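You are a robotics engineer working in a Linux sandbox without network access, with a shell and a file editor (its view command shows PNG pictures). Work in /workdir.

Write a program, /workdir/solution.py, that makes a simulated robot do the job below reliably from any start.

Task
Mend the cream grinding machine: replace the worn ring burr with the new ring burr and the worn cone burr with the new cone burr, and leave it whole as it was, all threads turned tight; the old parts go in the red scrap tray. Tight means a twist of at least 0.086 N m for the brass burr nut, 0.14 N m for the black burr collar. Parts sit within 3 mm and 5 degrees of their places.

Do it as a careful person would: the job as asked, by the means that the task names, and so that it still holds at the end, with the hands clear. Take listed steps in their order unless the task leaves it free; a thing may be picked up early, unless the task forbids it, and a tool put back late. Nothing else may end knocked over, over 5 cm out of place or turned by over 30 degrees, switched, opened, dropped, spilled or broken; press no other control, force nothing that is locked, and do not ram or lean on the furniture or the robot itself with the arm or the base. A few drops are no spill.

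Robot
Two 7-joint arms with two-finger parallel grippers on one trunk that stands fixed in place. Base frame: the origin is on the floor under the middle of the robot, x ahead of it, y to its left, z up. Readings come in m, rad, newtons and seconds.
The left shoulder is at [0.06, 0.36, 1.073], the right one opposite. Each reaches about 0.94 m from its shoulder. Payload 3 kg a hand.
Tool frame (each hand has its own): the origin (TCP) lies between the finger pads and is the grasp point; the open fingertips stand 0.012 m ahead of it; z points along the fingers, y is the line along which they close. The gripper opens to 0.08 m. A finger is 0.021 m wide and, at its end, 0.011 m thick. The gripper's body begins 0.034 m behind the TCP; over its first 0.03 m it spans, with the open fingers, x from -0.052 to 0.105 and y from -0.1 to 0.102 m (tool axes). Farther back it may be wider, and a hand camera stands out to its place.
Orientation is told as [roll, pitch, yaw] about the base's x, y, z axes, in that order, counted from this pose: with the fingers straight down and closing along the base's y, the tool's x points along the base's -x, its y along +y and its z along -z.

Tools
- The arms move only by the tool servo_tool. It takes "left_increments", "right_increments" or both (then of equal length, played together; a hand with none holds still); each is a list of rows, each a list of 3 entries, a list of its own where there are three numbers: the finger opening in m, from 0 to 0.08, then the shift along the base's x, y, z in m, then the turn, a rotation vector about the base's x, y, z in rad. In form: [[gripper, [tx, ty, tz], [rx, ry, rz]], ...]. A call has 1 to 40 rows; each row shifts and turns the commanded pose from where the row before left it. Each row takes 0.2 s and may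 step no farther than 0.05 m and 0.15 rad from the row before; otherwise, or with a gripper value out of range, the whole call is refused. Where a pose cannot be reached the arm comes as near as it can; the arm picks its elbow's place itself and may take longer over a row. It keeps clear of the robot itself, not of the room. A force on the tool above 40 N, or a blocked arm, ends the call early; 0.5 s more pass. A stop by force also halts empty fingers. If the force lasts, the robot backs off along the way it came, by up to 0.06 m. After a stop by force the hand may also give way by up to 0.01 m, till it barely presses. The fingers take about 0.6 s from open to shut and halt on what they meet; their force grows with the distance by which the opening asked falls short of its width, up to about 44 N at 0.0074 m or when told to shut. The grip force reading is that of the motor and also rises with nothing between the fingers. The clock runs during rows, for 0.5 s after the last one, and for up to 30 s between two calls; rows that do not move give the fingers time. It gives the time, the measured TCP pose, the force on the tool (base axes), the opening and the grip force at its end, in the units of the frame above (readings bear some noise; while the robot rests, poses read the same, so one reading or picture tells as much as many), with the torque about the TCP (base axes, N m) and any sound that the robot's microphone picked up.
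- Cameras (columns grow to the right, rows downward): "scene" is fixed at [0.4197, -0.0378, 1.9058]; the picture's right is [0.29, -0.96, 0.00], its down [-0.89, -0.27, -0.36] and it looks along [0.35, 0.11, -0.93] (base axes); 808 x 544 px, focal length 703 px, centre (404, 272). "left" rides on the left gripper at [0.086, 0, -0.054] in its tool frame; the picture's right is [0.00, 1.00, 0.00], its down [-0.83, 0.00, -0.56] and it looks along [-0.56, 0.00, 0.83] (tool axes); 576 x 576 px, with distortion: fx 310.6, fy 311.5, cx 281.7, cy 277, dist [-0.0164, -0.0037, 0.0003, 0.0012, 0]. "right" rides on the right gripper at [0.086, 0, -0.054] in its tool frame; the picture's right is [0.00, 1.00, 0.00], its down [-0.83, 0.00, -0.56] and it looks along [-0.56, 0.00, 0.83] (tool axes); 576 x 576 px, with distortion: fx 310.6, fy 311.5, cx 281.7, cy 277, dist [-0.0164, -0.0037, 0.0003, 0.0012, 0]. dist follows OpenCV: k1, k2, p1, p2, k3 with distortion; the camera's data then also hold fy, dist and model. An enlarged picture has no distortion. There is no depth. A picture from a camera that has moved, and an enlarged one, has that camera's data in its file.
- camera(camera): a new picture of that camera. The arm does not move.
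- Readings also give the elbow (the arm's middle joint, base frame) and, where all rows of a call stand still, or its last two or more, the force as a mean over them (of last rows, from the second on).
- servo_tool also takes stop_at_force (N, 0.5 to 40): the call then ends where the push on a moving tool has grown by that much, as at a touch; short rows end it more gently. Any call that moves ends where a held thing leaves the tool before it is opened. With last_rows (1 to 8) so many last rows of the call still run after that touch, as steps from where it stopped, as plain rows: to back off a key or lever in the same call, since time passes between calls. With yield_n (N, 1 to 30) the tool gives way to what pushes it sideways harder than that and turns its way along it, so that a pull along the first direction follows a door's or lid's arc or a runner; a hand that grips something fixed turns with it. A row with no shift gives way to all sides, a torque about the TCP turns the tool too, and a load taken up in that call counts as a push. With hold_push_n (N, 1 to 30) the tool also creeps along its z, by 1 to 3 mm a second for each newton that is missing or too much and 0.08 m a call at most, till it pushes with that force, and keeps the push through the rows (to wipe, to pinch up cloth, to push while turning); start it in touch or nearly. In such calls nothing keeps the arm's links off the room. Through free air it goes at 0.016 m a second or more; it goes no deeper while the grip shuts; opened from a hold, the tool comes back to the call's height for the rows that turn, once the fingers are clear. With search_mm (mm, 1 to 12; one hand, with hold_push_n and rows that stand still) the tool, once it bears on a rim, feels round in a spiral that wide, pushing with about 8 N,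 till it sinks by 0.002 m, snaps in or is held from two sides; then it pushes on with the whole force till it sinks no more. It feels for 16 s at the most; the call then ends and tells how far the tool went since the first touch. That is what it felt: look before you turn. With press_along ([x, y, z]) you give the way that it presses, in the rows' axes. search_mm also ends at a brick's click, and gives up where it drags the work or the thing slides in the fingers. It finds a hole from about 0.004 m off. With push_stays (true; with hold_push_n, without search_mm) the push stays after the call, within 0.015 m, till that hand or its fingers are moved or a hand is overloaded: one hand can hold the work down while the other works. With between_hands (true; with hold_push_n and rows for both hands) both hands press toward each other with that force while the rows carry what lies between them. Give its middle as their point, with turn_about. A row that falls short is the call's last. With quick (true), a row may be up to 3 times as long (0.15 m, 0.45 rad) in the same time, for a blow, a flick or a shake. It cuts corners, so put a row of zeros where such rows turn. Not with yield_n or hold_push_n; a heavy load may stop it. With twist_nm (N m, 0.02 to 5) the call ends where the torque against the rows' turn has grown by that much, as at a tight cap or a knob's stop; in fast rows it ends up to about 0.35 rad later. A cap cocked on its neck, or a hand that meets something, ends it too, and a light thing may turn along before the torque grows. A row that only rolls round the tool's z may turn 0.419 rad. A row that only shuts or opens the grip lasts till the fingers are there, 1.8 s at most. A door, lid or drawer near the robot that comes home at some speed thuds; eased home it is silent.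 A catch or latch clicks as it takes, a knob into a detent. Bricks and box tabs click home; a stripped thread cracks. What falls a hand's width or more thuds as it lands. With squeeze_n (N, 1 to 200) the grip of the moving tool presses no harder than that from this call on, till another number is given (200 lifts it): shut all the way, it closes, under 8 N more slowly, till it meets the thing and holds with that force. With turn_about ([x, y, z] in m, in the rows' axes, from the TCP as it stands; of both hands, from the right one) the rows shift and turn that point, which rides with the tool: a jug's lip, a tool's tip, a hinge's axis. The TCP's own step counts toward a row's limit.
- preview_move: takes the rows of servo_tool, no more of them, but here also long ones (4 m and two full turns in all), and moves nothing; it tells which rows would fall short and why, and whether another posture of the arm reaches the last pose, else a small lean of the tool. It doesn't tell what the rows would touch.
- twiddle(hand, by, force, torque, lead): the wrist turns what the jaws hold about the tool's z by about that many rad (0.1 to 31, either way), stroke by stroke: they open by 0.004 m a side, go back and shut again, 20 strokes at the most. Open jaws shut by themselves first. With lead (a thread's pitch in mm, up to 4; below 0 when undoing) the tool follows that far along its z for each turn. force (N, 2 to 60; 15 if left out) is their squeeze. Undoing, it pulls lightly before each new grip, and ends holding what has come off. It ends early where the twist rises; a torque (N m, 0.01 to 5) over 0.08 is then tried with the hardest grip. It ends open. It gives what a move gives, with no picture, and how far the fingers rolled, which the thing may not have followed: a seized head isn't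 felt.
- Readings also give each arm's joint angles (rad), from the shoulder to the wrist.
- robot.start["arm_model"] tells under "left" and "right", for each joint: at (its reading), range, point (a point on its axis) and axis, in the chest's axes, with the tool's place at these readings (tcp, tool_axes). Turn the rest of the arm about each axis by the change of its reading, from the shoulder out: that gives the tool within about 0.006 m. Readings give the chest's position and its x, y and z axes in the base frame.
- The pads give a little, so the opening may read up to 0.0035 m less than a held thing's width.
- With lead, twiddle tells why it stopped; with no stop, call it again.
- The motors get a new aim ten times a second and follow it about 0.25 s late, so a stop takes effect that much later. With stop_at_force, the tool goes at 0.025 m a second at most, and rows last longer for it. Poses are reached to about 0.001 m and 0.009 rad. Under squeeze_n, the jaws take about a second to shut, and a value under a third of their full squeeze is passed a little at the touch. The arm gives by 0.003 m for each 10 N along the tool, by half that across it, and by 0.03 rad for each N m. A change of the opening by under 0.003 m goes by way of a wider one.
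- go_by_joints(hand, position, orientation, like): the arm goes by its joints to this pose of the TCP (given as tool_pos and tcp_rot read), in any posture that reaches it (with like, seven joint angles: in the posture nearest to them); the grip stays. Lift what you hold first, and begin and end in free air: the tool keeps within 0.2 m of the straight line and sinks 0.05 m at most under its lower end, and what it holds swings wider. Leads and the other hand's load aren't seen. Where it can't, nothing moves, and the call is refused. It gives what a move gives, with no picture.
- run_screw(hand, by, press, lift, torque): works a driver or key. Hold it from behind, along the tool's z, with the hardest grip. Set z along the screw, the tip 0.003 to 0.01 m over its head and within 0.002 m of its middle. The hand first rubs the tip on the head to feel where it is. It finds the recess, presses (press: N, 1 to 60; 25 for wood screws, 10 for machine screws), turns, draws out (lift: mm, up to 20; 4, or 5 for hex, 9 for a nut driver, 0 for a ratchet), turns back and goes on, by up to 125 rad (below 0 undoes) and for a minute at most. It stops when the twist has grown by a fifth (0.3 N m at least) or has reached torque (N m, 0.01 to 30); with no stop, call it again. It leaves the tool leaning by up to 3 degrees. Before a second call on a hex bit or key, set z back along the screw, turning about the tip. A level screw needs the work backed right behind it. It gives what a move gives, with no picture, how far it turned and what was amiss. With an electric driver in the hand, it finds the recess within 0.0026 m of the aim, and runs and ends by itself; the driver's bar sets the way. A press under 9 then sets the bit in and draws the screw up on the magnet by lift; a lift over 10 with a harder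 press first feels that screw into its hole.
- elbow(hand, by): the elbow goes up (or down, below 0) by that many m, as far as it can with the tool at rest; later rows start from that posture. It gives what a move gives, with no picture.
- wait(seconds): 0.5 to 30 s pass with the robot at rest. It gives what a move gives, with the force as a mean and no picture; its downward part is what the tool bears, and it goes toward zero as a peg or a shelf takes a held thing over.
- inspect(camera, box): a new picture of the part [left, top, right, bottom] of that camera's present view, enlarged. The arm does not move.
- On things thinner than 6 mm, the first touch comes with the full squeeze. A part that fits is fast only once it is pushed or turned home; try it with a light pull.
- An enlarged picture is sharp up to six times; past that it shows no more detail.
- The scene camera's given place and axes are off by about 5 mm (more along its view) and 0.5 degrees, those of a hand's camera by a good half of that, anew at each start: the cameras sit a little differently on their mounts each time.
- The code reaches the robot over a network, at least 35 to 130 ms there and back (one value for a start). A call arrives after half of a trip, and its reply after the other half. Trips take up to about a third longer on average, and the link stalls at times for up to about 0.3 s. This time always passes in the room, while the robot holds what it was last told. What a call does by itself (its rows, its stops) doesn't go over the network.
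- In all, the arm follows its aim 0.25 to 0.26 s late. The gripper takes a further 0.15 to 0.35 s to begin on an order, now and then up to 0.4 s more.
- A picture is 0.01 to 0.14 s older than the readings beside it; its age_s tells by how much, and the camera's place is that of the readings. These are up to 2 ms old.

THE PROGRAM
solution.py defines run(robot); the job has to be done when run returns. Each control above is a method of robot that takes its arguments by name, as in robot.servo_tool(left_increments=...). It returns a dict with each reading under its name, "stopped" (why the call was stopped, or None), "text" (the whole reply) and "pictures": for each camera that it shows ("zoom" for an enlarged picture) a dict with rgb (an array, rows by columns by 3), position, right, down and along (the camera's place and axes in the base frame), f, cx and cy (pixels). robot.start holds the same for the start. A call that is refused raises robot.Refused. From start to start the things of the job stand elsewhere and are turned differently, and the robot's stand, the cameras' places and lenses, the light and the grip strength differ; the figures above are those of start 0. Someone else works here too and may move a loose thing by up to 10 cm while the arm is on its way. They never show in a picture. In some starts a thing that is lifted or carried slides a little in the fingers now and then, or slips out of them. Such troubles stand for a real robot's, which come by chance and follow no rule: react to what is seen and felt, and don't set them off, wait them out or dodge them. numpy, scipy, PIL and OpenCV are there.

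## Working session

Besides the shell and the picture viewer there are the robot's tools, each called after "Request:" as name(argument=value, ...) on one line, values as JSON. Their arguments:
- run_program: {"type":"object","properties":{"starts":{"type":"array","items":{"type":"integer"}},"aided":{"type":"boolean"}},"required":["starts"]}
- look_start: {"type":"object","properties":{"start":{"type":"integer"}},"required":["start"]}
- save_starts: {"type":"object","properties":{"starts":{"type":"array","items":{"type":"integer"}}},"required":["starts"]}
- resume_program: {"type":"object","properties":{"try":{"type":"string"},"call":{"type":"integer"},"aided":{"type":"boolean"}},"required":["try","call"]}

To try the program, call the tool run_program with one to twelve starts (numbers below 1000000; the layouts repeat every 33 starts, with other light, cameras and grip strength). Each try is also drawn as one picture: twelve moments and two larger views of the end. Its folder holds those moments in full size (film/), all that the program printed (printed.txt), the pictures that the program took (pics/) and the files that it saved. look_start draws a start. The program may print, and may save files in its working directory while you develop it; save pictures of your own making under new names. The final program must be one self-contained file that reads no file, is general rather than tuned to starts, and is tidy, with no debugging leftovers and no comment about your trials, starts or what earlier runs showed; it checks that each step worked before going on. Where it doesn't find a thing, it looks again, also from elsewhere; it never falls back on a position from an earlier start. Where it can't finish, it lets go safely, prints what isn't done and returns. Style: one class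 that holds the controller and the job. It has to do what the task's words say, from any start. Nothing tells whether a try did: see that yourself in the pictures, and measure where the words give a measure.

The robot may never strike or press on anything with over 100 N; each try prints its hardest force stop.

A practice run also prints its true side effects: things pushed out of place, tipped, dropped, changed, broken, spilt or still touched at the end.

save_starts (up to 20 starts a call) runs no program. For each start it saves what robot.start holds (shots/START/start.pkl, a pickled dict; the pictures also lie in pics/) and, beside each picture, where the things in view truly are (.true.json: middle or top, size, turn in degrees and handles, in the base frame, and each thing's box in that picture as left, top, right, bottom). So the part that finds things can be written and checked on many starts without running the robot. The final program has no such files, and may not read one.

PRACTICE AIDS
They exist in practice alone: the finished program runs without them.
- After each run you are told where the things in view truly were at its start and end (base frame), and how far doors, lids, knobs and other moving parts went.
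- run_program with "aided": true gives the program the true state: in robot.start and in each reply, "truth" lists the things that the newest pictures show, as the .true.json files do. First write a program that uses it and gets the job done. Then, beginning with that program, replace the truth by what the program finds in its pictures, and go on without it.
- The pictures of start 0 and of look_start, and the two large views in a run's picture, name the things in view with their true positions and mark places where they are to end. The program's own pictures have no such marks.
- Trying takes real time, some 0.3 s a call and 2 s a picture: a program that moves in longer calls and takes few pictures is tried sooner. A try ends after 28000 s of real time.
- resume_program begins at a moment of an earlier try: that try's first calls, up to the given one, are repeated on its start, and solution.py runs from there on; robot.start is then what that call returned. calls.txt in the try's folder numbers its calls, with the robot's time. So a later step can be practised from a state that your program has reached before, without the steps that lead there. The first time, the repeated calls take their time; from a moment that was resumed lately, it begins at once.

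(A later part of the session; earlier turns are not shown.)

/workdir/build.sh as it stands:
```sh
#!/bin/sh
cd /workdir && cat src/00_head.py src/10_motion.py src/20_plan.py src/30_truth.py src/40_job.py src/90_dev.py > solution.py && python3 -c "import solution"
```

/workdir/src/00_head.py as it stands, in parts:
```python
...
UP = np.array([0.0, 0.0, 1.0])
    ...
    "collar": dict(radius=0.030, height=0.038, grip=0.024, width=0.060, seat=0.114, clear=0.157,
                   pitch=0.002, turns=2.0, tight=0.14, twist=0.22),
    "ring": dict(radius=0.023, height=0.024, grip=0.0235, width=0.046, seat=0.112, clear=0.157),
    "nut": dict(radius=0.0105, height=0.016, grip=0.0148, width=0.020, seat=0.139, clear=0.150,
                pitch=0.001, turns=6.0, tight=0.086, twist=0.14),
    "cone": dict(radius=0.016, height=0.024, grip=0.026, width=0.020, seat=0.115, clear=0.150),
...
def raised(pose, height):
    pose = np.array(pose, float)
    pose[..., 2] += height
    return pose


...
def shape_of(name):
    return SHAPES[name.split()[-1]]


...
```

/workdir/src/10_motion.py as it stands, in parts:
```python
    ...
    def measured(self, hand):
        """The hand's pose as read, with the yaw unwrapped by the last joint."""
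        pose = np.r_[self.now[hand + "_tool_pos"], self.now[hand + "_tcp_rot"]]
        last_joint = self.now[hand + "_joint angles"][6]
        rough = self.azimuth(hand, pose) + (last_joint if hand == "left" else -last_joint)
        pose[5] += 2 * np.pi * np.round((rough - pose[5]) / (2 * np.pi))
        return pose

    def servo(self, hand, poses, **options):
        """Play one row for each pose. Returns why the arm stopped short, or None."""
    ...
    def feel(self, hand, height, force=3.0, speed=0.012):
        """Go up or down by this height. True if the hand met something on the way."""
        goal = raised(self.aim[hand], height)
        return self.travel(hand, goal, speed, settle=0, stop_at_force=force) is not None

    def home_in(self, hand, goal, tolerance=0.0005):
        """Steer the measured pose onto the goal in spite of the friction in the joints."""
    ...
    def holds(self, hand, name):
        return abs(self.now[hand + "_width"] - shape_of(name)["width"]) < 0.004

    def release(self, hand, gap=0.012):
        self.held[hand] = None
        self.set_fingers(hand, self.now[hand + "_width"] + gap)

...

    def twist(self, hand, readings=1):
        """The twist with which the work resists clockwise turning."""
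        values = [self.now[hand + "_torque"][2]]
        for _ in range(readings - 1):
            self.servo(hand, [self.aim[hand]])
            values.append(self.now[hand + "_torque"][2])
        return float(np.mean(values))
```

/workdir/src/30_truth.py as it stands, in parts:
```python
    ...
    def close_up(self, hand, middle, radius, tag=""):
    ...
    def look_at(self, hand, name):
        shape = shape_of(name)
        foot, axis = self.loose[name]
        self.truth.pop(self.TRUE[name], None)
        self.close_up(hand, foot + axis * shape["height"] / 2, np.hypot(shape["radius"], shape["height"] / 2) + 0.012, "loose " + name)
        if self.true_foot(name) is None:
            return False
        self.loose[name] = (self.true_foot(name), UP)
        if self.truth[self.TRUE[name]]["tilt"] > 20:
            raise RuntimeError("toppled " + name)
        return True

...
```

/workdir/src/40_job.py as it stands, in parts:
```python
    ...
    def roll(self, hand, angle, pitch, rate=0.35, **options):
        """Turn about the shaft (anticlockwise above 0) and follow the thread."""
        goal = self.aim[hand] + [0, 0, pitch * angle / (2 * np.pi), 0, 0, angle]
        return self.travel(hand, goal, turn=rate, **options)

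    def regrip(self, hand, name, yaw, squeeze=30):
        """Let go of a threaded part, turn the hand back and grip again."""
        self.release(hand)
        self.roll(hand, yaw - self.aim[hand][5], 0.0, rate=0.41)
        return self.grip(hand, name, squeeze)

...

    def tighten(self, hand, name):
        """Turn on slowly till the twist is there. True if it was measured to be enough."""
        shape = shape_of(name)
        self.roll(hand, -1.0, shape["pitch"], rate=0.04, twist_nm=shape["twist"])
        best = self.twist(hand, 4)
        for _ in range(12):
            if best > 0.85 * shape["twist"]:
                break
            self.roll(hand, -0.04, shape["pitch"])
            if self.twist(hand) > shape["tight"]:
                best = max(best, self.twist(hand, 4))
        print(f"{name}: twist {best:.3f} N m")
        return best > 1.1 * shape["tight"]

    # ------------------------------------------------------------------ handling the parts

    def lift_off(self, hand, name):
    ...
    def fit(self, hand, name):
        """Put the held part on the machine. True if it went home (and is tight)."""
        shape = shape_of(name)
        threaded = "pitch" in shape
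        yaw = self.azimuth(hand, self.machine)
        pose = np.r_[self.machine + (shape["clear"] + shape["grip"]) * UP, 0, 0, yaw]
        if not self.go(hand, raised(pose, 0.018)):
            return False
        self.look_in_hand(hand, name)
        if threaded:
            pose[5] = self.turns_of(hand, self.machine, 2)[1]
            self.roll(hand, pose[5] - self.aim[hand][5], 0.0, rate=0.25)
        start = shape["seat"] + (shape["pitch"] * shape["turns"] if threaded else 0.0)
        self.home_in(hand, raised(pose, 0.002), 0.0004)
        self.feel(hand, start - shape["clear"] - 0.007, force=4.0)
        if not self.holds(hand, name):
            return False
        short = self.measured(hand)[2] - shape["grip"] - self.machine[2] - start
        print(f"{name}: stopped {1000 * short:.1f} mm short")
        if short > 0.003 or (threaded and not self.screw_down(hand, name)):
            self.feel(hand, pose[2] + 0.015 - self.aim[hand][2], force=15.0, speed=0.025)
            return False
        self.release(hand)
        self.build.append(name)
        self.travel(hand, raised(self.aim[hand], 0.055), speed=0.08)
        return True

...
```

View /workdir/v/a.png

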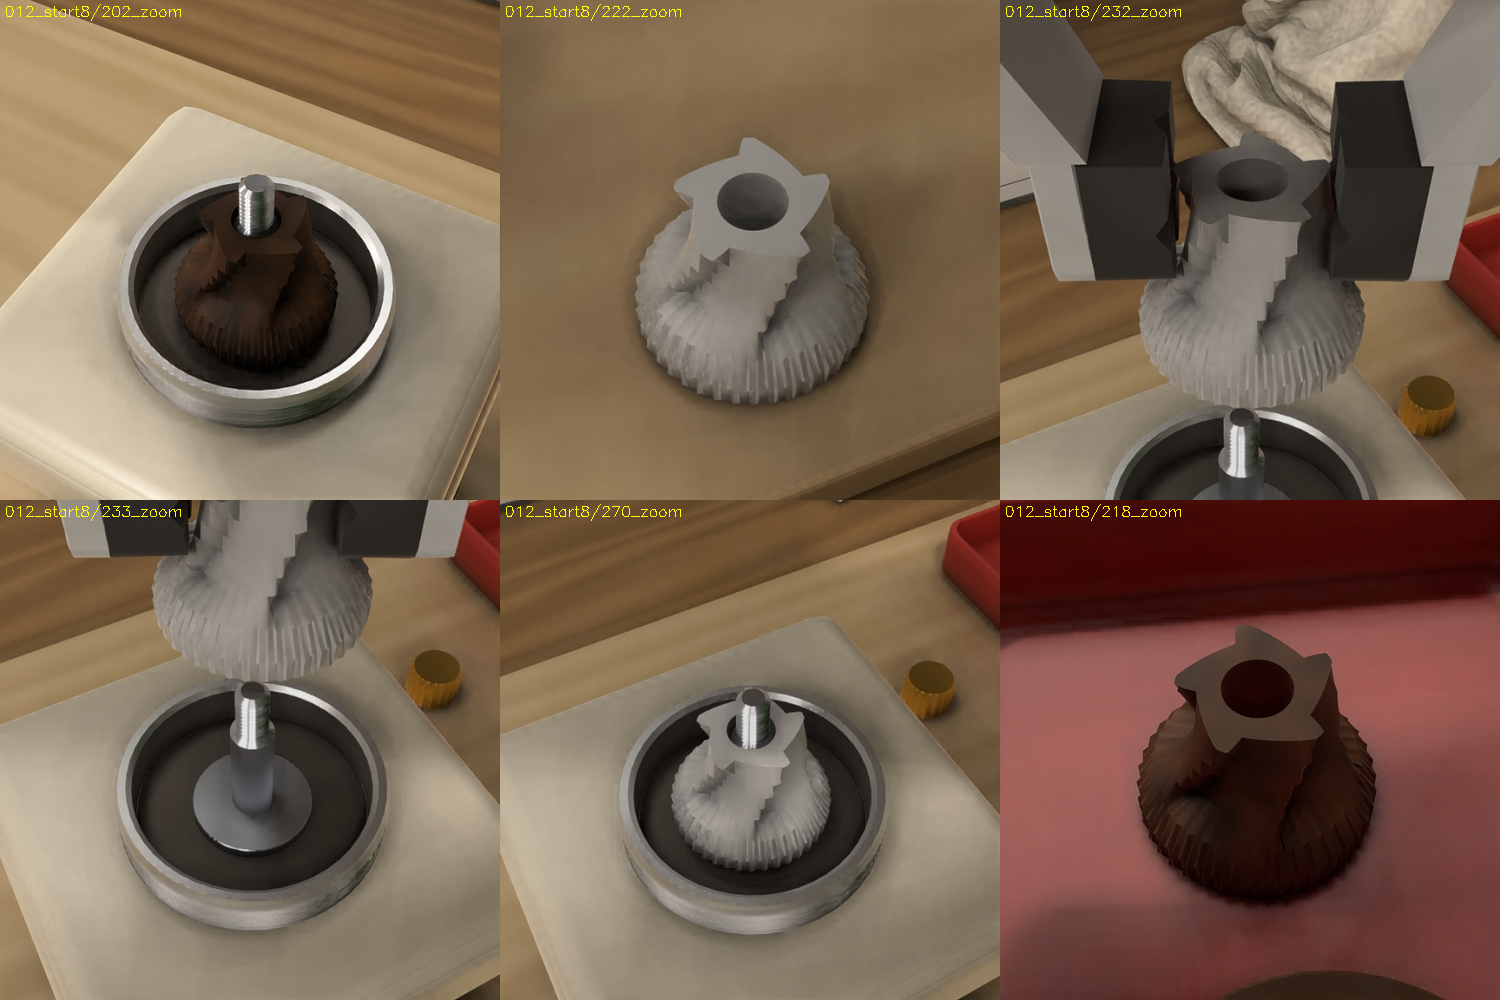

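```bash
cd /workdir && for r in 8 3; do grep -B22 "nut: twist" runs/012_start$r/printed.txt | sed 's/ e\[[^]]*\]//' | cut -c1-235; done
```

```text
  #313 540.1 fit>screw_down>tighten>twist r n1 p[0.7125, 0.0098, 0.906] r[0.0, 0.0, -2.695] F[-0.31, -0.17, -0.25] T0.04 w0.0198 g38.8  
  #314 541.1 fit>screw_down>tighten>roll r n2 p[0.7125, 0.0099, 0.906] r[0.0, 0.0, -2.732] F[-0.8, 0.0, -0.3] T0.21 w0.0198 g38.9  
  #315 541.9 fit>screw_down>tighten>twist r n1 p[0.7125, 0.0099, 0.906] r[-0.002, 0.0, -2.735] F[0.09, 0.28, -0.09] T0.08 w0.0198 g38.9  
  #316 542.6 fit>screw_down>tighten>twist r n1 p[0.7125, 0.0099, 0.9061] r[0.0, 0.0, -2.735] F[-0.21, -0.2, -0.03] T0.04 w0.0198 g38.8  
  #317 543.4 fit>screw_down>tighten>twist r n1 p[0.7125, 0.0099, 0.9061] r[0.0, 0.0, -2.735] F[-0.61, 0.23, -0.35] T0.02 w0.0198 g39.0  
  #318 544.4 fit>screw_down>tighten>roll r n2 p[0.7124, 0.0099, 0.9061] r[0.0, 0.0, -2.771] F[-0.4, -0.1, -0.6] T0.12 w0.0198 g39.3  
  #319 545.2 fit>screw_down>tighten>twist r n1 p[0.7124, 0.0099, 0.9061] r[0.0, 0.0, -2.775] F[0.32, 0.04, -0.41] T0.05 w0.0198 g38.5  
  #320 546.0 fit>screw_down>tighten>twist r n1 p[0.7124, 0.0099, 0.9061] r[0.0, 0.0, -2.777] F[-0.27, -0.06, 0.07] T-0.01 w0.0198 g39.0  
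  #321 546.7 fit>screw_down>tighten>twist r n1 p[0.7124, 0.0099, 0.9061] r[0.0, 0.0, -2.777] F[-0.24, 0.02, -0.45] T0.08 w0.0198 g39.2  
  #322 547.7 fit>screw_down>tighten>roll r n2 p[0.7124, 0.0099, 0.9062] r[0.0, -0.002, -2.81] F[-0.5, -0.1, -0.9] T0.13 w0.0197 g38.9  
  #323 548.5 fit>screw_down>tighten>twist r n1 p[0.7124, 0.0099, 0.9062] r[0.0, -0.002, -2.812] F[-0.35, -0.04, -0.21] T0.06 w0.0197 g39.5  
  #324 549.3 fit>screw_down>tighten>twist r n1 p[0.7124, 0.0099, 0.9062] r[0.0, -0.002, -2.813] F[-0.15, 0.15, -0.31] T0.08 w0.0197 g39.3  
  #325 550.0 fit>screw_down>tighten>twist r n1 p[0.7124, 0.0099, 0.9062] r[0.0, -0.002, -2.813] F[-0.38, 0.21, -0.24] T0.02 w0.0197 g38.7  
  #326 551.8 fit>screw_down>tighten>roll r n2 p[0.7125, 0.01, 0.9062] r[0.002, 0.002, -2.854] F[0.0, 0.8, -0.2] T0.07 w0.0197 g39.1  
  #327 552.8 fit>screw_down>tighten>roll r n2 p[0.7126, 0.01, 0.9062] r[0.002, 0.003, -2.89] F[1.0, 1.8, 1.3] T0.09 w0.0197 g39.5  
  #328 553.5 fit>screw_down>tighten>twist r n1 p[0.7126, 0.01, 0.9062] r[0.002, 0.003, -2.892] F[0.54, -0.14, 2.32] T0.04 w0.0197 g39.7  
  #329 554.3 fit>screw_down>tighten>twist r n1 p[0.7126, 0.01, 0.9062] r[0.001, 0.004, -2.894] F[0.54, -0.08, 2.51] T0.05 w0.0197 g38.7  
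  #330 555.1 fit>screw_down>tighten>twist r n1 p[0.7126, 0.01, 0.9062] r[0.001, 0.004, -2.894] F[0.6, -0.01, 2.92] T0.02 w0.0197 g39.2  
  #331 556.1 fit>screw_down>tighten>roll r n2 p[0.7126, 0.01, 0.9061] r[0.002, 0.004, -2.93] F[1.3, 0.0, 2.9] T0.16 w0.0197 g38.8  
  #332 556.9 fit>screw_down>tighten>twist r n1 p[0.7126, 0.01, 0.9061] r[0.002, 0.004, -2.932] F[0.11, -0.05, 3.1] T0.1 w0.0197 g38.9  
  #333 557.6 fit>screw_down>tighten>twist r n1 p[0.7126, 0.01, 0.9061] r[0.002, 0.004, -2.934] F[0.01, -0.22, 3.06] T0.05 w0.0197 g39.0  
  #334 558.4 fit>screw_down>tighten>twist r n1 p[0.7126, 0.01, 0.9061] r[0.002, 0.004, -2.934] F[0.34, -0.21, 2.63] T0.02 w0.0197 g39.2  
nut: twist 0.102 N m
  #437 741.7 fit>screw_down>tighten>roll r n2 p[0.7631, -0.0403, 0.9051] r[0.0, -0.002, -2.758] F[0.5, 0.1, 0.0] T0.14 w0.0196 g41.6  
  #438 742.5 fit>screw_down>tighten>twist r n1 p[0.7631, -0.0403, 0.9051] r[0.0, -0.002, -2.759] F[0.04, -0.24, 0.22] T0.12 w0.0196 g42.2  
  #439 743.2 fit>screw_down>tighten>twist r n1 p[0.7631, -0.0403, 0.9051] r[0.0, -0.002, -2.759] F[-0.32, -0.35, 0.24] T-0.03 w0.0196 g42.0  
  #440 743.9 fit>screw_down>tighten>twist r n1 p[0.7631, -0.0403, 0.9051] r[0.0, -0.002, -2.759] F[-0.23, -0.23, 0.18] T0.08 w0.0196 g42.0  
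  #441 745.6 fit>screw_down>tighten>roll r n2 p[0.7629, -0.0404, 0.9051] r[0.0, -0.004, -2.799] F[0.4, 0.1, -3.2] T0.06 w0.0196 g42.6  
  #442 746.6 fit>screw_down>tighten>roll r n2 p[0.763, -0.0403, 0.9052] r[0.0, -0.004, -2.838] F[0.4, -0.3, -0.8] T0.13 w0.0196 g41.7  
  #443 747.3 fit>screw_down>tighten>twist r n1 p[0.763, -0.0403, 0.9052] r[0.0, -0.003, -2.841] F[-0.41, -0.22, -1.34] T0.02 w0.0196 g42.0  
  #444 748.0 fit>screw_down>tighten>twist r n1 p[0.763, -0.0403, 0.9052] r[0.0, -0.003, -2.841] F[-0.23, -0.18, -0.94] T0.07 w0.0196 g41.7  
  #445 748.8 fit>screw_down>tighten>twist r n1 p[0.763, -0.0403, 0.9052] r[0.0, -0.003, -2.841] F[-0.15, 0.19, -0.9] T-0.01 w0.0196 g42.4  
  #446 749.7 fit>screw_down>tighten>roll r n2 p[0.7629, -0.0404, 0.9053] r[0.0, -0.005, -2.876] F[-0.1, 1.2, -4.8] T0.12 w0.0195 g42.2  
  #447 750.5 fit>screw_down>tighten>twist r n1 p[0.7629, -0.0404, 0.9053] r[0.0, -0.005, -2.878] F[-0.6, 0.01, -3.12] T0.09 w0.0195 g42.3  
  #448 751.2 fit>screw_down>tighten>twist r n1 p[0.7629, -0.0404, 0.9053] r[0.0, -0.005, -2.878] F[-1.43, -0.4, -3.13] T-0.02 w0.0195 g41.6  
  #449 751.9 fit>screw_down>tighten>twist r n1 p[0.7629, -0.0404, 0.9053] r[0.0, -0.005, -2.878] F[-0.75, 0.0, -3.3] T-0.03 w0.0195 g42.3  
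  #450 752.9 fit>screw_down>tighten>roll r n2 p[0.7631, -0.0403, 0.9053] r[-0.002, -0.006, -2.918] F[-0.2, -0.2, -1.7] T0.15 w0.0196 g42.1  
  #451 753.6 fit>screw_down>tighten>twist r n1 p[0.7631, -0.0403, 0.9053] r[-0.002, -0.005, -2.92] F[-0.36, 0.35, -1.15] T0.1 w0.0196 g41.9  
  #452 754.4 fit>screw_down>tighten>twist r n1 p[0.7631, -0.0403, 0.9053] r[0.0, -0.005, -2.92] F[0.04, -0.14, -0.79] T0.0 w0.0196 g41.8  
  #453 755.1 fit>screw_down>tighten>twist r n1 p[0.7631, -0.0403, 0.9053] r[-0.002, -0.005, -2.92] F[0.04, 0.0, -0.71] T0.01 w0.0196 g41.7  
  #454 756.0 fit>screw_down>tighten>roll r n2 p[0.7631, -0.0403, 0.9054] r[0.0, -0.005, -2.955] F[0.2, -2.7, 0.3] T0.04 w0.0197 g41.8  
  #455 757.0 fit>screw_down>tighten>roll r n2 p[0.7631, -0.0403, 0.9054] r[0.0, -0.005, -2.992] F[-0.1, -3.1, -0.1] T0.13 w0.0197 g42.1  
  #456 757.7 fit>screw_down>tighten>twist r n1 p[0.7631, -0.0403, 0.9054] r[0.0, -0.005, -2.995] F[1.2, -2.76, -0.33] T0.0 w0.0197 g42.2  
  #457 758.5 fit>screw_down>tighten>twist r n1 p[0.7631, -0.0403, 0.9054] r[0.0, -0.005, -2.995] F[0.73, -2.91, -0.55] T0.06 w0.0197 g42.2  
  #458 759.2 fit>screw_down>tighten>twist r n1 p[0.7631, -0.0403, 0.9054] r[0.0, -0.005, -2.995] F[1.21, -2.88, -0.63] T0.07 w0.0197 g42.0  
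nut: twist 0.095 N m
```

```bash
cd /workdir && awk '/collar: stopped/,/collar: twist/' runs/012_start8/printed.txt | sed 's/ e\[[^]]*\]//' | cut -c1-215; awk '/PIC 16 /,/PIC 17 /' runs/012_start8/printed.txt | sed 's/ e\[[^]]*\]//' | cut -c1-175 | tail -24
```

```text
collar: stopped -1.3 mm short
  #388 642.4 fit>screw_down r n2 p[0.7134, 0.01, 0.8926] r[0.0, 0.002, -2.316] F[-0.3, 0.3, 3.0] T0.03 w0.0593 g25.9  
  #389 646.7 fit>screw_down>roll r n19 p[0.7129, 0.01, 0.8914] r[0.0, 0.002, -1.386] F[3.5, 2.3, 3.3] T0.02 w0.0593 g26.6 {'twist_nm': 0.11} 
  #390 648.0 fit>screw_down>comes_free>feel r n4 p[0.7129, 0.01, 0.8914] r[0.0, 0.002, -1.387] F[0.4, -0.6, 1.0] T-0.03 w0.0593 g26.2 {'stop_at_force': 5.0} stopped in row 3 (right hand): the force on the tool chang
  #391 649.0 fit>screw_down>comes_free r n2 p[0.7129, 0.01, 0.8914] r[0.0, 0.002, -1.379] F[2.6, 1.8, 1.2] T-0.04 w0.0593 g25.9  
  #392 650.7 fit>screw_down>regrip>release>set_fingers r n1 p[0.7124, 0.0096, 0.8902] r[0.0, 0.002, -1.379] F[0.67, 0.52, 0.34] T0.0 w0.0715 g0.1  
  #393 654.2 fit>screw_down>regrip>roll r n15 p[0.7134, 0.0092, 0.8901] r[0.005, 0.002, -2.314] F[-0.8, 1.0, 0.1] T0.01 w0.0715 g0.0  
  #394 655.6 fit>screw_down>regrip>grip>set_fingers r n1 p[0.7131, 0.0096, 0.8902] r[0.005, 0.002, -2.314] F[-0.22, 0.16, -0.05] T-0.04 w0.0593 g26.2 {'squeeze_n': 30} 
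  #395 660.0 fit>screw_down>roll r n19 p[0.7132, 0.0094, 0.8889] r[0.005, 0.0, -1.381] F[2.3, -1.7, 0.7] T-0.03 w0.0592 g26.0 {'twist_nm': 0.11} 
  #396 661.2 fit>screw_down>regrip>release>set_fingers r n1 p[0.7124, 0.0099, 0.8878] r[0.005, 0.0, -1.381] F[0.8, -0.64, 0.4] T0.02 w0.071 g0.1  
  #397 664.8 fit>screw_down>regrip>roll r n15 p[0.7126, 0.0094, 0.8879] r[0.004, 0.002, -2.309] F[0.1, -0.1, -0.1] T-0.02 w0.071 g0.1  
  #398 666.1 fit>screw_down>regrip>grip>set_fingers r n1 p[0.7129, 0.0093, 0.8891] r[0.004, 0.002, -2.311] F[-0.04, -0.62, 1.25] T0.02 w0.0593 g26.9 {'squeeze_n': 30} 
  #399 668.1 fit>screw_down>roll r n19 p[0.7118, 0.0116, 0.8886] r[0.004, 0.002, 2.293] F[-2.6, 0.5, 1.5] T-0.02 w0.059 g27.0 {'twist_nm': 0.11} stopped in row 7 (right hand): the torque grew by the amount asked; th
  #400 670.0 fit>screw_down>regrip>release>set_fingers r n1 p[0.7118, 0.0116, 0.8885] r[0.004, 0.002, 2.295] F[-0.08, 0.0, 0.14] T0.01 w0.0711 g0.1  
  #401 671.8 fit>screw_down>regrip>roll r n6 p[0.7134, 0.0097, 0.8882] r[0.005, 0.005, -2.312] F[-0.3, -0.1, 0.5] T0.02 w0.0711 g0.0  
  #402 673.4 fit>screw_down>regrip>grip>set_fingers r n1 p[0.7133, 0.0099, 0.8882] r[0.005, 0.004, -2.314] F[-0.02, -0.06, 0.05] T0.0 w0.059 g39.0 {'squeeze_n': 200} 
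  #403 675.4 fit>screw_down>tighten>roll r n26 p[0.7133, 0.0099, 0.8882] r[0.005, 0.004, -2.447] F[0.1, -0.8, 0.3] T-0.16 w0.059 g38.2 {'twist_nm': 0.22} stopped in row 4 (right hand): the torque grew by the amount 
  #404 676.2 fit>screw_down>tighten>twist r n1 p[0.7133, 0.0099, 0.8882] r[0.005, 0.004, -2.445] F[-0.05, -0.12, 0.36] T-0.21 w0.059 g39.6  
  #405 677.0 fit>screw_down>tighten>twist r n1 p[0.7133, 0.0099, 0.8882] r[0.003, 0.004, -2.445] F[-0.16, 0.0, -0.15] T-0.18 w0.059 g38.6  
  #406 677.8 fit>screw_down>tighten>twist r n1 p[0.7133, 0.0099, 0.8882] r[0.003, 0.005, -2.445] F[0.11, 0.08, 0.24] T-0.2 w0.059 g38.8  
  #407 678.7 fit>screw_down>tighten>roll r n2 p[0.7133, 0.0099, 0.8882] r[0.004, 0.003, -2.477] F[0.2, -0.4, 0.6] T0.19 w0.059 g38.7  
  #408 679.5 fit>screw_down>tighten>twist r n1 p[0.7133, 0.0099, 0.8882] r[0.004, 0.003, -2.477] F[0.02, 0.2, 0.09] T0.23 w0.059 g38.7  
  #409 680.3 fit>screw_down>tighten>twist r n1 p[0.7133, 0.0099, 0.8882] r[0.004, 0.003, -2.477] F[0.16, 0.37, 0.25] T0.17 w0.059 g38.5  
  #410 681.1 fit>screw_down>tighten>twist r n1 p[0.7133, 0.0099, 0.8882] r[0.004, 0.003, -2.477] F[0.03, -0.22, -0.1] T0.22 w0.059 g38.6  
collar: twist 0.203 N m
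  #58 83.3 lift_off>home_in r n2 p[0.7131, 0.01, 0.8902] r[0.0, 0.003, -1.389] F[-0.4, 0.5, -1.1] T0.01 w0.08 g0.0  
  #59 85.0 lift_off>grip>set_fingers r n1 p[0.7128, 0.0102, 0.8902] r[0.005, -0.004, -1.388] F[0.1, 0.14, -0.03] T-0.01 w0.0587 g38.9 {'squeeze_n': 200} 
  #60 87.0 lift_off>unscrew>roll r n7 p[0.7126, 0.0101, 0.8905] r[0.003, -0.003, -0.684] F[-2.0, -2.8, 1.0] T0.0 w0.0587 g38.6  
  #61 90.6 lift_off>unscrew>roll r n15 p[0.7134, 0.01, 0.8914] r[0.003, -0.001, -2.318] F[2.5, -1.9, -1.6] T-0.02 w0.0587 g39.0  
  #62 92.0 lift_off>unscrew>comes_free>feel r n4 p[0.7134, 0.01, 0.8914] r[0.003, -0.001, -2.318] F[-0.1, -1.0, -0.3] T0.02 w0.0587 g38.7 {'stop_at_force': 5.0} stopped in row
  #63 93.0 lift_off>unscrew>comes_free r n2 p[0.7134, 0.01, 0.8914] r[0.003, -0.001, -2.319] F[-0.8, -3.4, 0.3] T-0.01 w0.0587 g38.9  
  #64 94.9 lift_off>unscrew>regrip>release>set_fingers r n1 p[0.7134, 0.01, 0.8914] r[0.003, -0.001, -2.319] F[0.07, -0.14, -0.21] T0.01 w0.0709 g0.0  
  #65 98.5 lift_off>unscrew>regrip>roll r n15 p[0.7128, 0.0114, 0.8921] r[0.002, -0.004, -1.393] F[1.3, -0.1, -0.1] T-0.01 w0.0709 g0.0  
  #66 100.0 lift_off>unscrew>regrip>grip>set_fingers r n1 p[0.7128, 0.0114, 0.8919] r[0.002, -0.004, -1.391] F[-0.33, -0.16, 0.14] T0.04 w0.0594 g26.7 {'squeeze_n': 30} 
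  #67 104.0 lift_off>unscrew>roll r n17 p[0.7141, 0.0108, 0.8932] r[0.002, 0.001, -2.32] F[6.3, 2.3, -3.5] T0.04 w0.0594 g26.5  
  #68 105.4 lift_off>unscrew>comes_free>feel r n4 p[0.7141, 0.0108, 0.8932] r[0.002, 0.002, -2.316] F[4.2, 2.6, -1.8] T0.02 w0.0594 g26.8 {'stop_at_force': 5.0} stopped in row
  #69 106.4 lift_off>unscrew>comes_free r n2 p[0.714, 0.0108, 0.8932] r[0.002, 0.002, -2.316] F[3.48, 2.09, -1.31] T0.01 w0.0594 g26.9  
  #70 108.0 lift_off>unscrew>regrip>release>set_fingers r n1 p[0.714, 0.0109, 0.8932] r[0.002, 0.002, -2.318] F[0.17, -0.12, 0.34] T-0.03 w0.0714 g0.1  
  #71 111.5 lift_off>unscrew>regrip>roll r n15 p[0.7137, 0.0107, 0.894] r[0.007, -0.002, -1.391] F[0.0, 0.8, -0.4] T0.01 w0.0714 g0.1  
  #72 112.9 lift_off>unscrew>regrip>grip>set_fingers r n1 p[0.7127, 0.0111, 0.8939] r[0.005, -0.002, -1.391] F[-1.41, 0.15, 0.9] T-0.01 w0.0593 g26.5 {'squeeze_n': 30} 
  #73 116.9 lift_off>unscrew>roll r n17 p[0.7141, 0.011, 0.895] r[0.0, -0.007, -2.318] F[1.5, 0.2, 0.3] T0.04 w0.0593 g26.1  
  #74 118.3 lift_off>unscrew>comes_free>feel r n4 p[0.7136, 0.0106, 0.9005] r[0.0, -0.004, -2.319] F[-0.7, -0.3, -0.8] T-0.01 w0.0593 g26.7 {'stop_at_force': 5.0} 
  #75 119.5 lift_off>unscrew>comes_free>force r n3 p[0.7136, 0.0106, 0.9004] r[0.0, -0.004, -2.319] F[0.05, -0.07, -0.25] T-0.01 w0.0593 g26.7  
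  #76 121.8 lift_off>feel r n9 p[0.7145, 0.0106, 0.9454] r[0.0, -0.004, -2.319] F[0.5, 0.3, -0.6] T0.0 w0.0593 g26.4 {'stop_at_force': 12.0} 
  #77 129.3 set_down>go r n30 p[0.6437, -0.2866, 0.806] r[0.002, 0.002, 0.892] F[0.08, 0.09, -0.38] T-0.02 w0.0593 g26.9  
  #78 132.3 set_down>feel r n17 p[0.6454, -0.2881, 0.7775] r[0.002, 0.002, 0.892] F[-0.3, 1.3, -0.3] T0.02 w0.0593 g26.9 {'stop_at_force': 3.0} stopped in row 12 (right hand):
  #79 133.4 set_down>release>set_fingers r n1 p[0.6454, -0.2881, 0.7775] r[0.002, 0.002, 0.892] F[0.18, -0.11, 0.35] T0.02 w0.0711 g0.2  
  #80 135.0 set_down r n5 p[0.6453, -0.2874, 0.8367] r[0.002, 0.002, 0.892] F[0.23, -0.03, -0.01] T0.01 w0.0711 g0.1  
  #81 PIC 17 right loose collar [('black burr collar', [0.646, -0.287, 0.771], 0.752, 0, -66.0)]
```

```bash
cd /workdir && for r in 8 3; do awk '/nut: stopped/,/nut: twist/' runs/012_start$r/printed.txt | sed 's/ e\[[^]]*\]//; s/fit>screw_down>//' | grep -v "regrip>r" | awk '/tighten/{n++} n<9' | cut -c1-260; done; grep -c . runs/012_start8/calls.txt; sed -n 286,292p runs/012_start8/calls.txt
```

```text
nut: stopped 0.8 mm short
  #254 432.8 fit>screw_down r n2 p[0.7132, 0.0099, 0.9126] r[-0.002, 0.0, -2.319] F[0.3, -1.0, 2.5] T0.01 w0.0201 g26.2  
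  #255 437.2 roll r n19 p[0.713, 0.01, 0.9116] r[-0.003, 0.0, -1.394] F[-5.0, -0.3, 3.7] T0.03 w0.0201 g26.8 {'twist_nm': 0.07} 
  #256 438.7 comes_free>feel r n4 p[0.7129, 0.01, 0.9116] r[-0.003, 0.0, -1.393] F[-1.3, -0.2, -0.5] T-0.03 w0.0201 g26.3 {'stop_at_force': 5.0} stopped in row 4 (right hand): the force on the tool changed by as much as was asked; the commanded pose now l
  #257 439.6 comes_free r n2 p[0.713, 0.0101, 0.9116] r[-0.005, -0.002, -1.393] F[-4.3, -2.9, 1.4] T-0.01 w0.0201 g26.3  
  #260 446.7 regrip>grip>set_fingers r n1 p[0.7138, 0.0104, 0.9106] r[0.0, 0.004, -2.321] F[-0.15, 0.26, 0.09] T-0.04 w0.02 g26.4 {'squeeze_n': 30} 
  #261 451.1 roll r n19 p[0.7129, 0.0108, 0.9098] r[-0.003, 0.0, -1.4] F[-2.6, 1.9, -0.7] T0.01 w0.02 g26.8 {'twist_nm': 0.07} 
  #264 457.7 regrip>grip>set_fingers r n1 p[0.7134, 0.0105, 0.9099] r[0.0, 0.002, -2.321] F[0.06, -0.05, -0.38] T0.04 w0.02 g27.4 {'squeeze_n': 30} 
  #265 462.1 roll r n19 p[0.7128, 0.0105, 0.9088] r[-0.002, 0.003, -1.393] F[-2.2, 0.2, 0.0] T-0.03 w0.02 g26.7 {'twist_nm': 0.07} 
  #268 468.2 regrip>grip>set_fingers r n1 p[0.7131, 0.0099, 0.9093] r[0.0, 0.0, -2.325] F[-0.39, 0.37, 0.27] T0.02 w0.02 g26.1 {'squeeze_n': 30} 
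  #269 472.6 roll r n19 p[0.7131, 0.01, 0.9083] r[0.0, 0.002, -1.389] F[0.5, 0.3, -0.1] T0.0 w0.02 g26.8 {'twist_nm': 0.07} 
  #272 479.5 regrip>grip>set_fingers r n1 p[0.7137, 0.0103, 0.9082] r[0.0, 0.001, -2.321] F[-0.2, 0.01, -0.02] T0.0 w0.02 g26.1 {'squeeze_n': 30} 
  #273 483.9 roll r n19 p[0.7128, 0.0102, 0.9072] r[0.0, 0.0, -1.389] F[-2.6, -0.7, -0.1] T-0.03 w0.02 g26.5 {'twist_nm': 0.07} 
  #276 490.2 regrip>grip>set_fingers r n1 p[0.7134, 0.0101, 0.9067] r[-0.002, 0.001, -2.318] F[0.26, -0.16, 0.04] T0.0 w0.0201 g26.2 {'squeeze_n': 30} 
  #277 495.3 roll r n19 p[0.7129, 0.01, 0.906] r[-0.003, -0.001, -1.384] F[0.4, 0.9, 0.5] T-0.03 w0.0201 g27.0 {'twist_nm': 0.07} 
  #280 502.4 regrip>grip>set_fingers r n1 p[0.7136, 0.0102, 0.906] r[-0.004, -0.002, -2.316] F[-0.33, 0.2, 0.31] T-0.01 w0.02 g26.9 {'squeeze_n': 30} 
  #281 506.7 roll r n19 p[0.7133, 0.0105, 0.9054] r[-0.002, 0.002, -1.388] F[-2.4, 0.7, 0.6] T-0.03 w0.02 g26.5 {'twist_nm': 0.07} 
  #284 512.9 regrip>grip>set_fingers r n1 p[0.7128, 0.0094, 0.9055] r[0.002, 0.002, -2.316] F[-0.13, 0.16, 0.14] T0.01 w0.0201 g26.4 {'squeeze_n': 30} 
  #285 513.9 roll r n19 p[0.7133, 0.0099, 0.9053] r[0.001, 0.002, -2.64] F[1.7, 1.1, 0.2] T0.08 w0.0201 g26.9 {'twist_nm': 0.07} stopped in row 3 (right hand): the torque grew by the amount asked; the commanded pose is now the measured one
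  #288 517.3 regrip>grip>set_fingers r n1 p[0.713, 0.0095, 0.9057] r[0.002, 0.002, -2.323] F[0.38, -0.29, 0.21] T-0.01 w0.0196 g38.9 {'squeeze_n': 200} 
  #289 519.4 tighten>roll r n26 p[0.7129, 0.0096, 0.9056] r[0.004, 0.002, -2.458] F[-0.3, -0.6, 2.2] T-0.05 w0.0196 g39.0 {'twist_nm': 0.14} stopped in row 4 (right hand): the torque grew by the amount asked; the commanded pose is now the measured one
  #290 520.2 tighten>twist r n1 p[0.7129, 0.0096, 0.9056] r[0.004, 0.002, -2.456] F[0.15, -0.05, 0.49] T-0.05 w0.0196 g38.9  
  #291 521.0 tighten>twist r n1 p[0.7129, 0.0096, 0.9056] r[0.004, 0.002, -2.456] F[0.14, 0.17, 0.15] T0.03 w0.0196 g38.9  
  #292 521.8 tighten>twist r n1 p[0.7129, 0.0096, 0.9056] r[0.004, 0.002, -2.456] F[0.08, 0.04, 0.39] T-0.06 w0.0196 g38.7  
  #293 522.7 tighten>roll r n2 p[0.7129, 0.0096, 0.9056] r[0.003, 0.002, -2.492] F[-0.4, -1.2, 0.7] T0.15 w0.0196 g39.1  
  #294 523.5 tighten>twist r n1 p[0.7129, 0.0096, 0.9056] r[0.002, 0.002, -2.494] F[0.36, -0.25, 0.51] T0.12 w0.0196 g39.5  
  #295 524.3 tighten>twist r n1 p[0.7129, 0.0096, 0.9056] r[0.002, 0.002, -2.496] F[0.19, -0.27, 0.16] T0.06 w0.0196 g39.1  
  #296 525.1 tighten>twist r n1 p[0.7129, 0.0096, 0.9056] r[0.002, 0.002, -2.496] F[0.08, -0.01, -0.04] T-0.01 w0.0196 g39.2  
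nut: stopped 0.3 mm short
  #381 638.8 fit>screw_down r n2 p[0.763, -0.0403, 0.9121] r[0.002, 0.0, -2.41] F[-0.1, 0.5, 2.3] T-0.02 w0.02 g26.1  
  #382 643.2 roll r n19 p[0.7631, -0.0402, 0.9113] r[-0.002, 0.0, -1.478] F[0.1, -0.4, 3.3] T-0.03 w0.02 g26.3 {'twist_nm': 0.07} 
  #383 644.6 comes_free>feel r n4 p[0.7631, -0.0402, 0.9113] r[-0.002, 0.0, -1.472] F[0.5, 0.0, -1.1] T0.02 w0.02 g26.8 {'stop_at_force': 5.0} stopped in row 4 (right hand): the force on the tool changed by as much as was asked; the commanded pose now l
  #384 645.5 comes_free r n2 p[0.7631, -0.0402, 0.9113] r[-0.002, 0.0, -1.472] F[-0.5, -0.2, 2.0] T-0.02 w0.02 g25.3  
  #387 652.6 regrip>grip>set_fingers r n1 p[0.7634, -0.0403, 0.9098] r[-0.004, 0.002, -2.404] F[-0.27, 0.06, 0.27] T-0.04 w0.0199 g25.2 {'squeeze_n': 30} 
  #388 656.9 roll r n19 p[0.7629, -0.04, 0.9092] r[0.0, 0.0, -1.473] F[-0.1, -0.2, -0.2] T-0.02 w0.0199 g25.0 {'twist_nm': 0.07} 
  #391 663.6 regrip>grip>set_fingers r n1 p[0.7628, -0.0405, 0.9085] r[-0.002, -0.003, -2.402] F[0.09, -0.05, 0.09] T-0.02 w0.02 g28.3 {'squeeze_n': 30} 
  #392 668.7 roll r n19 p[0.763, -0.0405, 0.9075] r[0.0, -0.002, -1.471] F[0.0, 0.7, 0.7] T0.0 w0.02 g27.7 {'twist_nm': 0.07} 
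  #395 675.7 regrip>grip>set_fingers r n1 p[0.7627, -0.0407, 0.9081] r[0.0, -0.002, -2.401] F[0.26, -0.17, 0.02] T-0.01 w0.02 g27.7 {'squeeze_n': 30} 
  #396 680.0 roll r n19 p[0.7634, -0.0407, 0.9074] r[-0.002, 0.0, -1.473] F[0.3, -3.1, -0.1] T-0.01 w0.02 g28.2 {'twist_nm': 0.07} 
  #399 686.8 regrip>grip>set_fingers r n1 p[0.763, -0.0402, 0.9067] r[0.002, 0.0, -2.401] F[0.6, -0.97, 0.05] T0.02 w0.0201 g24.4 {'squeeze_n': 30} 
  #400 691.1 roll r n19 p[0.763, -0.0403, 0.906] r[0.002, -0.002, -1.475] F[1.3, -0.6, 0.1] T0.02 w0.0201 g24.8 {'twist_nm': 0.07} 
  #403 697.1 regrip>grip>set_fingers r n1 p[0.763, -0.0401, 0.9064] r[0.0, 0.0, -2.398] F[0.04, -0.2, 0.07] T-0.01 w0.02 g27.4 {'squeeze_n': 30} 
  #404 701.5 roll r n19 p[0.763, -0.0401, 0.9055] r[0.0, 0.003, -1.471] F[0.2, 0.7, 0.9] T-0.02 w0.02 g27.0 {'twist_nm': 0.07} 
  #407 707.7 regrip>grip>set_fingers r n1 p[0.7631, -0.0401, 0.9058] r[0.001, 0.004, -2.405] F[0.26, -0.38, 0.22] T0.0 w0.0199 g27.2 {'squeeze_n': 30} 
  #408 712.0 roll r n19 p[0.7631, -0.0401, 0.9048] r[0.0, 0.005, -1.465] F[-0.3, 0.1, -0.2] T0.0 w0.0199 g27.9 {'twist_nm': 0.07} 
  #411 719.0 regrip>grip>set_fingers r n1 p[0.7632, -0.0402, 0.9051] r[0.0, -0.002, -2.398] F[-0.11, -0.15, 0.04] T0.01 w0.0201 g24.3 {'squeeze_n': 30} 
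  #412 720.0 roll r n19 p[0.7633, -0.0402, 0.9051] r[0.001, -0.002, -2.716] F[-0.4, -0.2, 0.2] T0.08 w0.0201 g23.6 {'twist_nm': 0.07} stopped in row 3 (right hand): the torque grew by the amount asked; the commanded pose is now the measured one
  #415 723.2 regrip>grip>set_fingers r n1 p[0.7632, -0.0401, 0.9051] r[0.002, -0.002, -2.405] F[0.87, -0.18, 0.22] T0.0 w0.0198 g41.9 {'squeeze_n': 200} 
  #416 725.0 tighten>roll r n26 p[0.7632, -0.0401, 0.9051] r[0.002, -0.002, -2.52] F[1.5, 0.5, -0.6] T-0.02 w0.0198 g41.9 {'twist_nm': 0.14} stopped in row 4 (right hand): the torque grew by the amount asked; the commanded pose is now the measured one
  #417 725.8 tighten>twist r n1 p[0.7632, -0.0401, 0.9051] r[0.002, -0.002, -2.52] F[0.31, 0.2, 0.47] T-0.03 w0.0198 g41.8  
  #418 726.5 tighten>twist r n1 p[0.7632, -0.0402, 0.9051] r[0.002, -0.002, -2.52] F[-0.1, 0.26, -0.03] T0.01 w0.0198 g41.8  
  #419 727.2 tighten>twist r n1 p[0.7632, -0.0402, 0.9051] r[0.002, -0.002, -2.52] F[0.3, 0.02, 0.49] T0.0 w0.0198 g41.9  
  #420 728.2 tighten>roll r n2 p[0.7632, -0.0402, 0.9051] r[0.002, -0.002, -2.56] F[-1.0, -0.8, 0.4] T0.1 w0.0198 g41.7  
  #421 728.9 tighten>twist r n1 p[0.7632, -0.0402, 0.9051] r[0.002, -0.001, -2.562] F[0.26, -0.03, 0.32] T-0.01 w0.0198 g42.1  
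  #422 729.6 tighten>twist r n1 p[0.7632, -0.0402, 0.9051] r[0.002, -0.001, -2.562] F[0.19, -0.03, 0.41] T-0.01 w0.0198 g42.0  
  #423 730.4 tighten>twist r n1 p[0.7632, -0.0402, 0.9051] r[0.002, -0.001, -2.562] F[-0.01, -0.07, 0.26] T-0.01 w0.0198 g42.3  
442
286 515.1 s servo_tool
287 516.1 s servo_tool
288 517.3 s servo_tool
289 519.4 s servo_tool
290 520.2 s servo_tool
291 521.0 s servo_tool
292 521.8 s servo_tool
```

```bash
cd /workdir && python3 - <<'E'
p='src/10_motion.py'; s=open(p).read()
old=s[s.index("    def twist(self"):]
s=s.replace(old,'''    def feel_round(self, hand, width):
        """Press the held part down lightly and feel for the way in."""
        self.servo(hand, [self.aim[hand]] * 2, hold_push_n=8, search_mm=width)
        self.aim[hand] = self.measured(hand)
''')
open(p,'w').write(s)
p='src/40_job.py'; s=open(p).read()
old=s[s.index("    def tighten("):s.index("    # ------------------------------------------------------------------ handling")]
s=s.replace(old,'''    def tighten(self, hand, name):
        """Turn on slowly till the twist is there. True if it was felt on two fresh grips."""
        shape = shape_of(name)
        start = self.aim[hand][5]
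        for twist in (shape["twist"], 0.5 * (shape["twist"] + shape["tight"])):
            for _ in range(2):
                stop = self.roll(hand, -0.8, shape["pitch"], rate=0.03, twist_nm=twist)
                self.regrip(hand, name, start, 200)
                if "torque" not in (stop or ""):
                    break
            else:
                print(f"the {name} holds against a twist of {twist:.3f} N m")
                return True
        return False

''')
s=s.replace('''        self.home_in(hand, raised(pose, 0.002), 0.0004)
        self.feel(hand, start - shape["clear"] - 0.007, force=4.0)
        if not self.holds(hand, name):
            return False
        short = self.measured(hand)[2] - shape["grip"] - self.machine[2] - start
        print(f"{name}: stopped {1000 * short:.1f} mm short")
''','''        angle = np.random.uniform(0, 7)
        pose[:2] += 0.0012 * np.array([np.cos(angle), np.sin(angle)])
        self.home_in(hand, raised(pose, 0.002), 0.0004)
        home = self.machine[2] + start + shape["grip"]
        for attempt in range(4):
            self.feel(hand, home - 0.007 - self.aim[hand][2], force=5.0)
            if not self.holds(hand, name):
                return False
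            short = self.measured(hand)[2] - home
            print(f"{name}: stopped {1000 * short:.1f} mm short")
            if short < 0.002 or attempt == 3:
                break
            self.feel_round(hand, 3)
''')
s=s.replace('''        self.release(hand)
        self.build.append(name)
''','''        if threaded:
            self.probe(hand, name)
        self.release(hand)
        self.build.append(name)
''')
open(p,'w').write(s)
p='src/30_truth.py'; s=open(p).read()
s+='''
    def probe(self, hand, name):
        shape = shape_of(name)
        start = self.aim[hand][5] - 0.5
        self.regrip(hand, name, start, 200)
        for twist in (1.15 * shape["tight"], 1.45 * shape["tight"]):
            self.close_up(hand, self.machine + 0.14 * UP, 0.04, "probe " + name)
            stop = self.roll(hand, 0.4, shape["pitch"], rate=0.03, twist_nm=twist)
            print("PROBE", name, round(twist, 3), "held" if stop else "gave", round(self.aim[hand][5] - start, 3))
            self.regrip(hand, name, start, 200)
            self.close_up(hand, self.machine + 0.14 * UP, 0.04, "probe " + name)
            self.tighten(hand, name)
        self.close_up(hand, self.machine + 0.14 * UP, 0.04, "probe " + name)
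'''
s=s.replace('''        if self.truth[self.TRUE[name]]["tilt"] > 20:
            raise RuntimeError("toppled " + name)
''','''        if np.linalg.norm(self.loose[name][0] - foot) > 0.005:
            print("MOVED", name, foot, self.loose[name][0], self.truth[self.TRUE[name]])
        if self.truth[self.TRUE[name]]["tilt"] > 20:
            raise RuntimeError("toppled " + name)
''')
open(p,'w').write(s)
p='src/00_head.py'; s=open(p).read()
s=s.replace("tight=0.086, twist=0.14","tight=0.086, twist=0.13").replace("tight=0.14, twist=0.22","tight=0.14, twist=0.2")
open(p,'w').write(s)
p='src/90_dev.py'; s=open(p).read()
s=s.replace("e[:110]","e[:260]")
open(p,'w').write(s)
E
grep -n "twist_nm=0.5" src/40_job.py; ./build.sh
```

```text
44:                             twist_nm=0.5 * shape["twist"])
```

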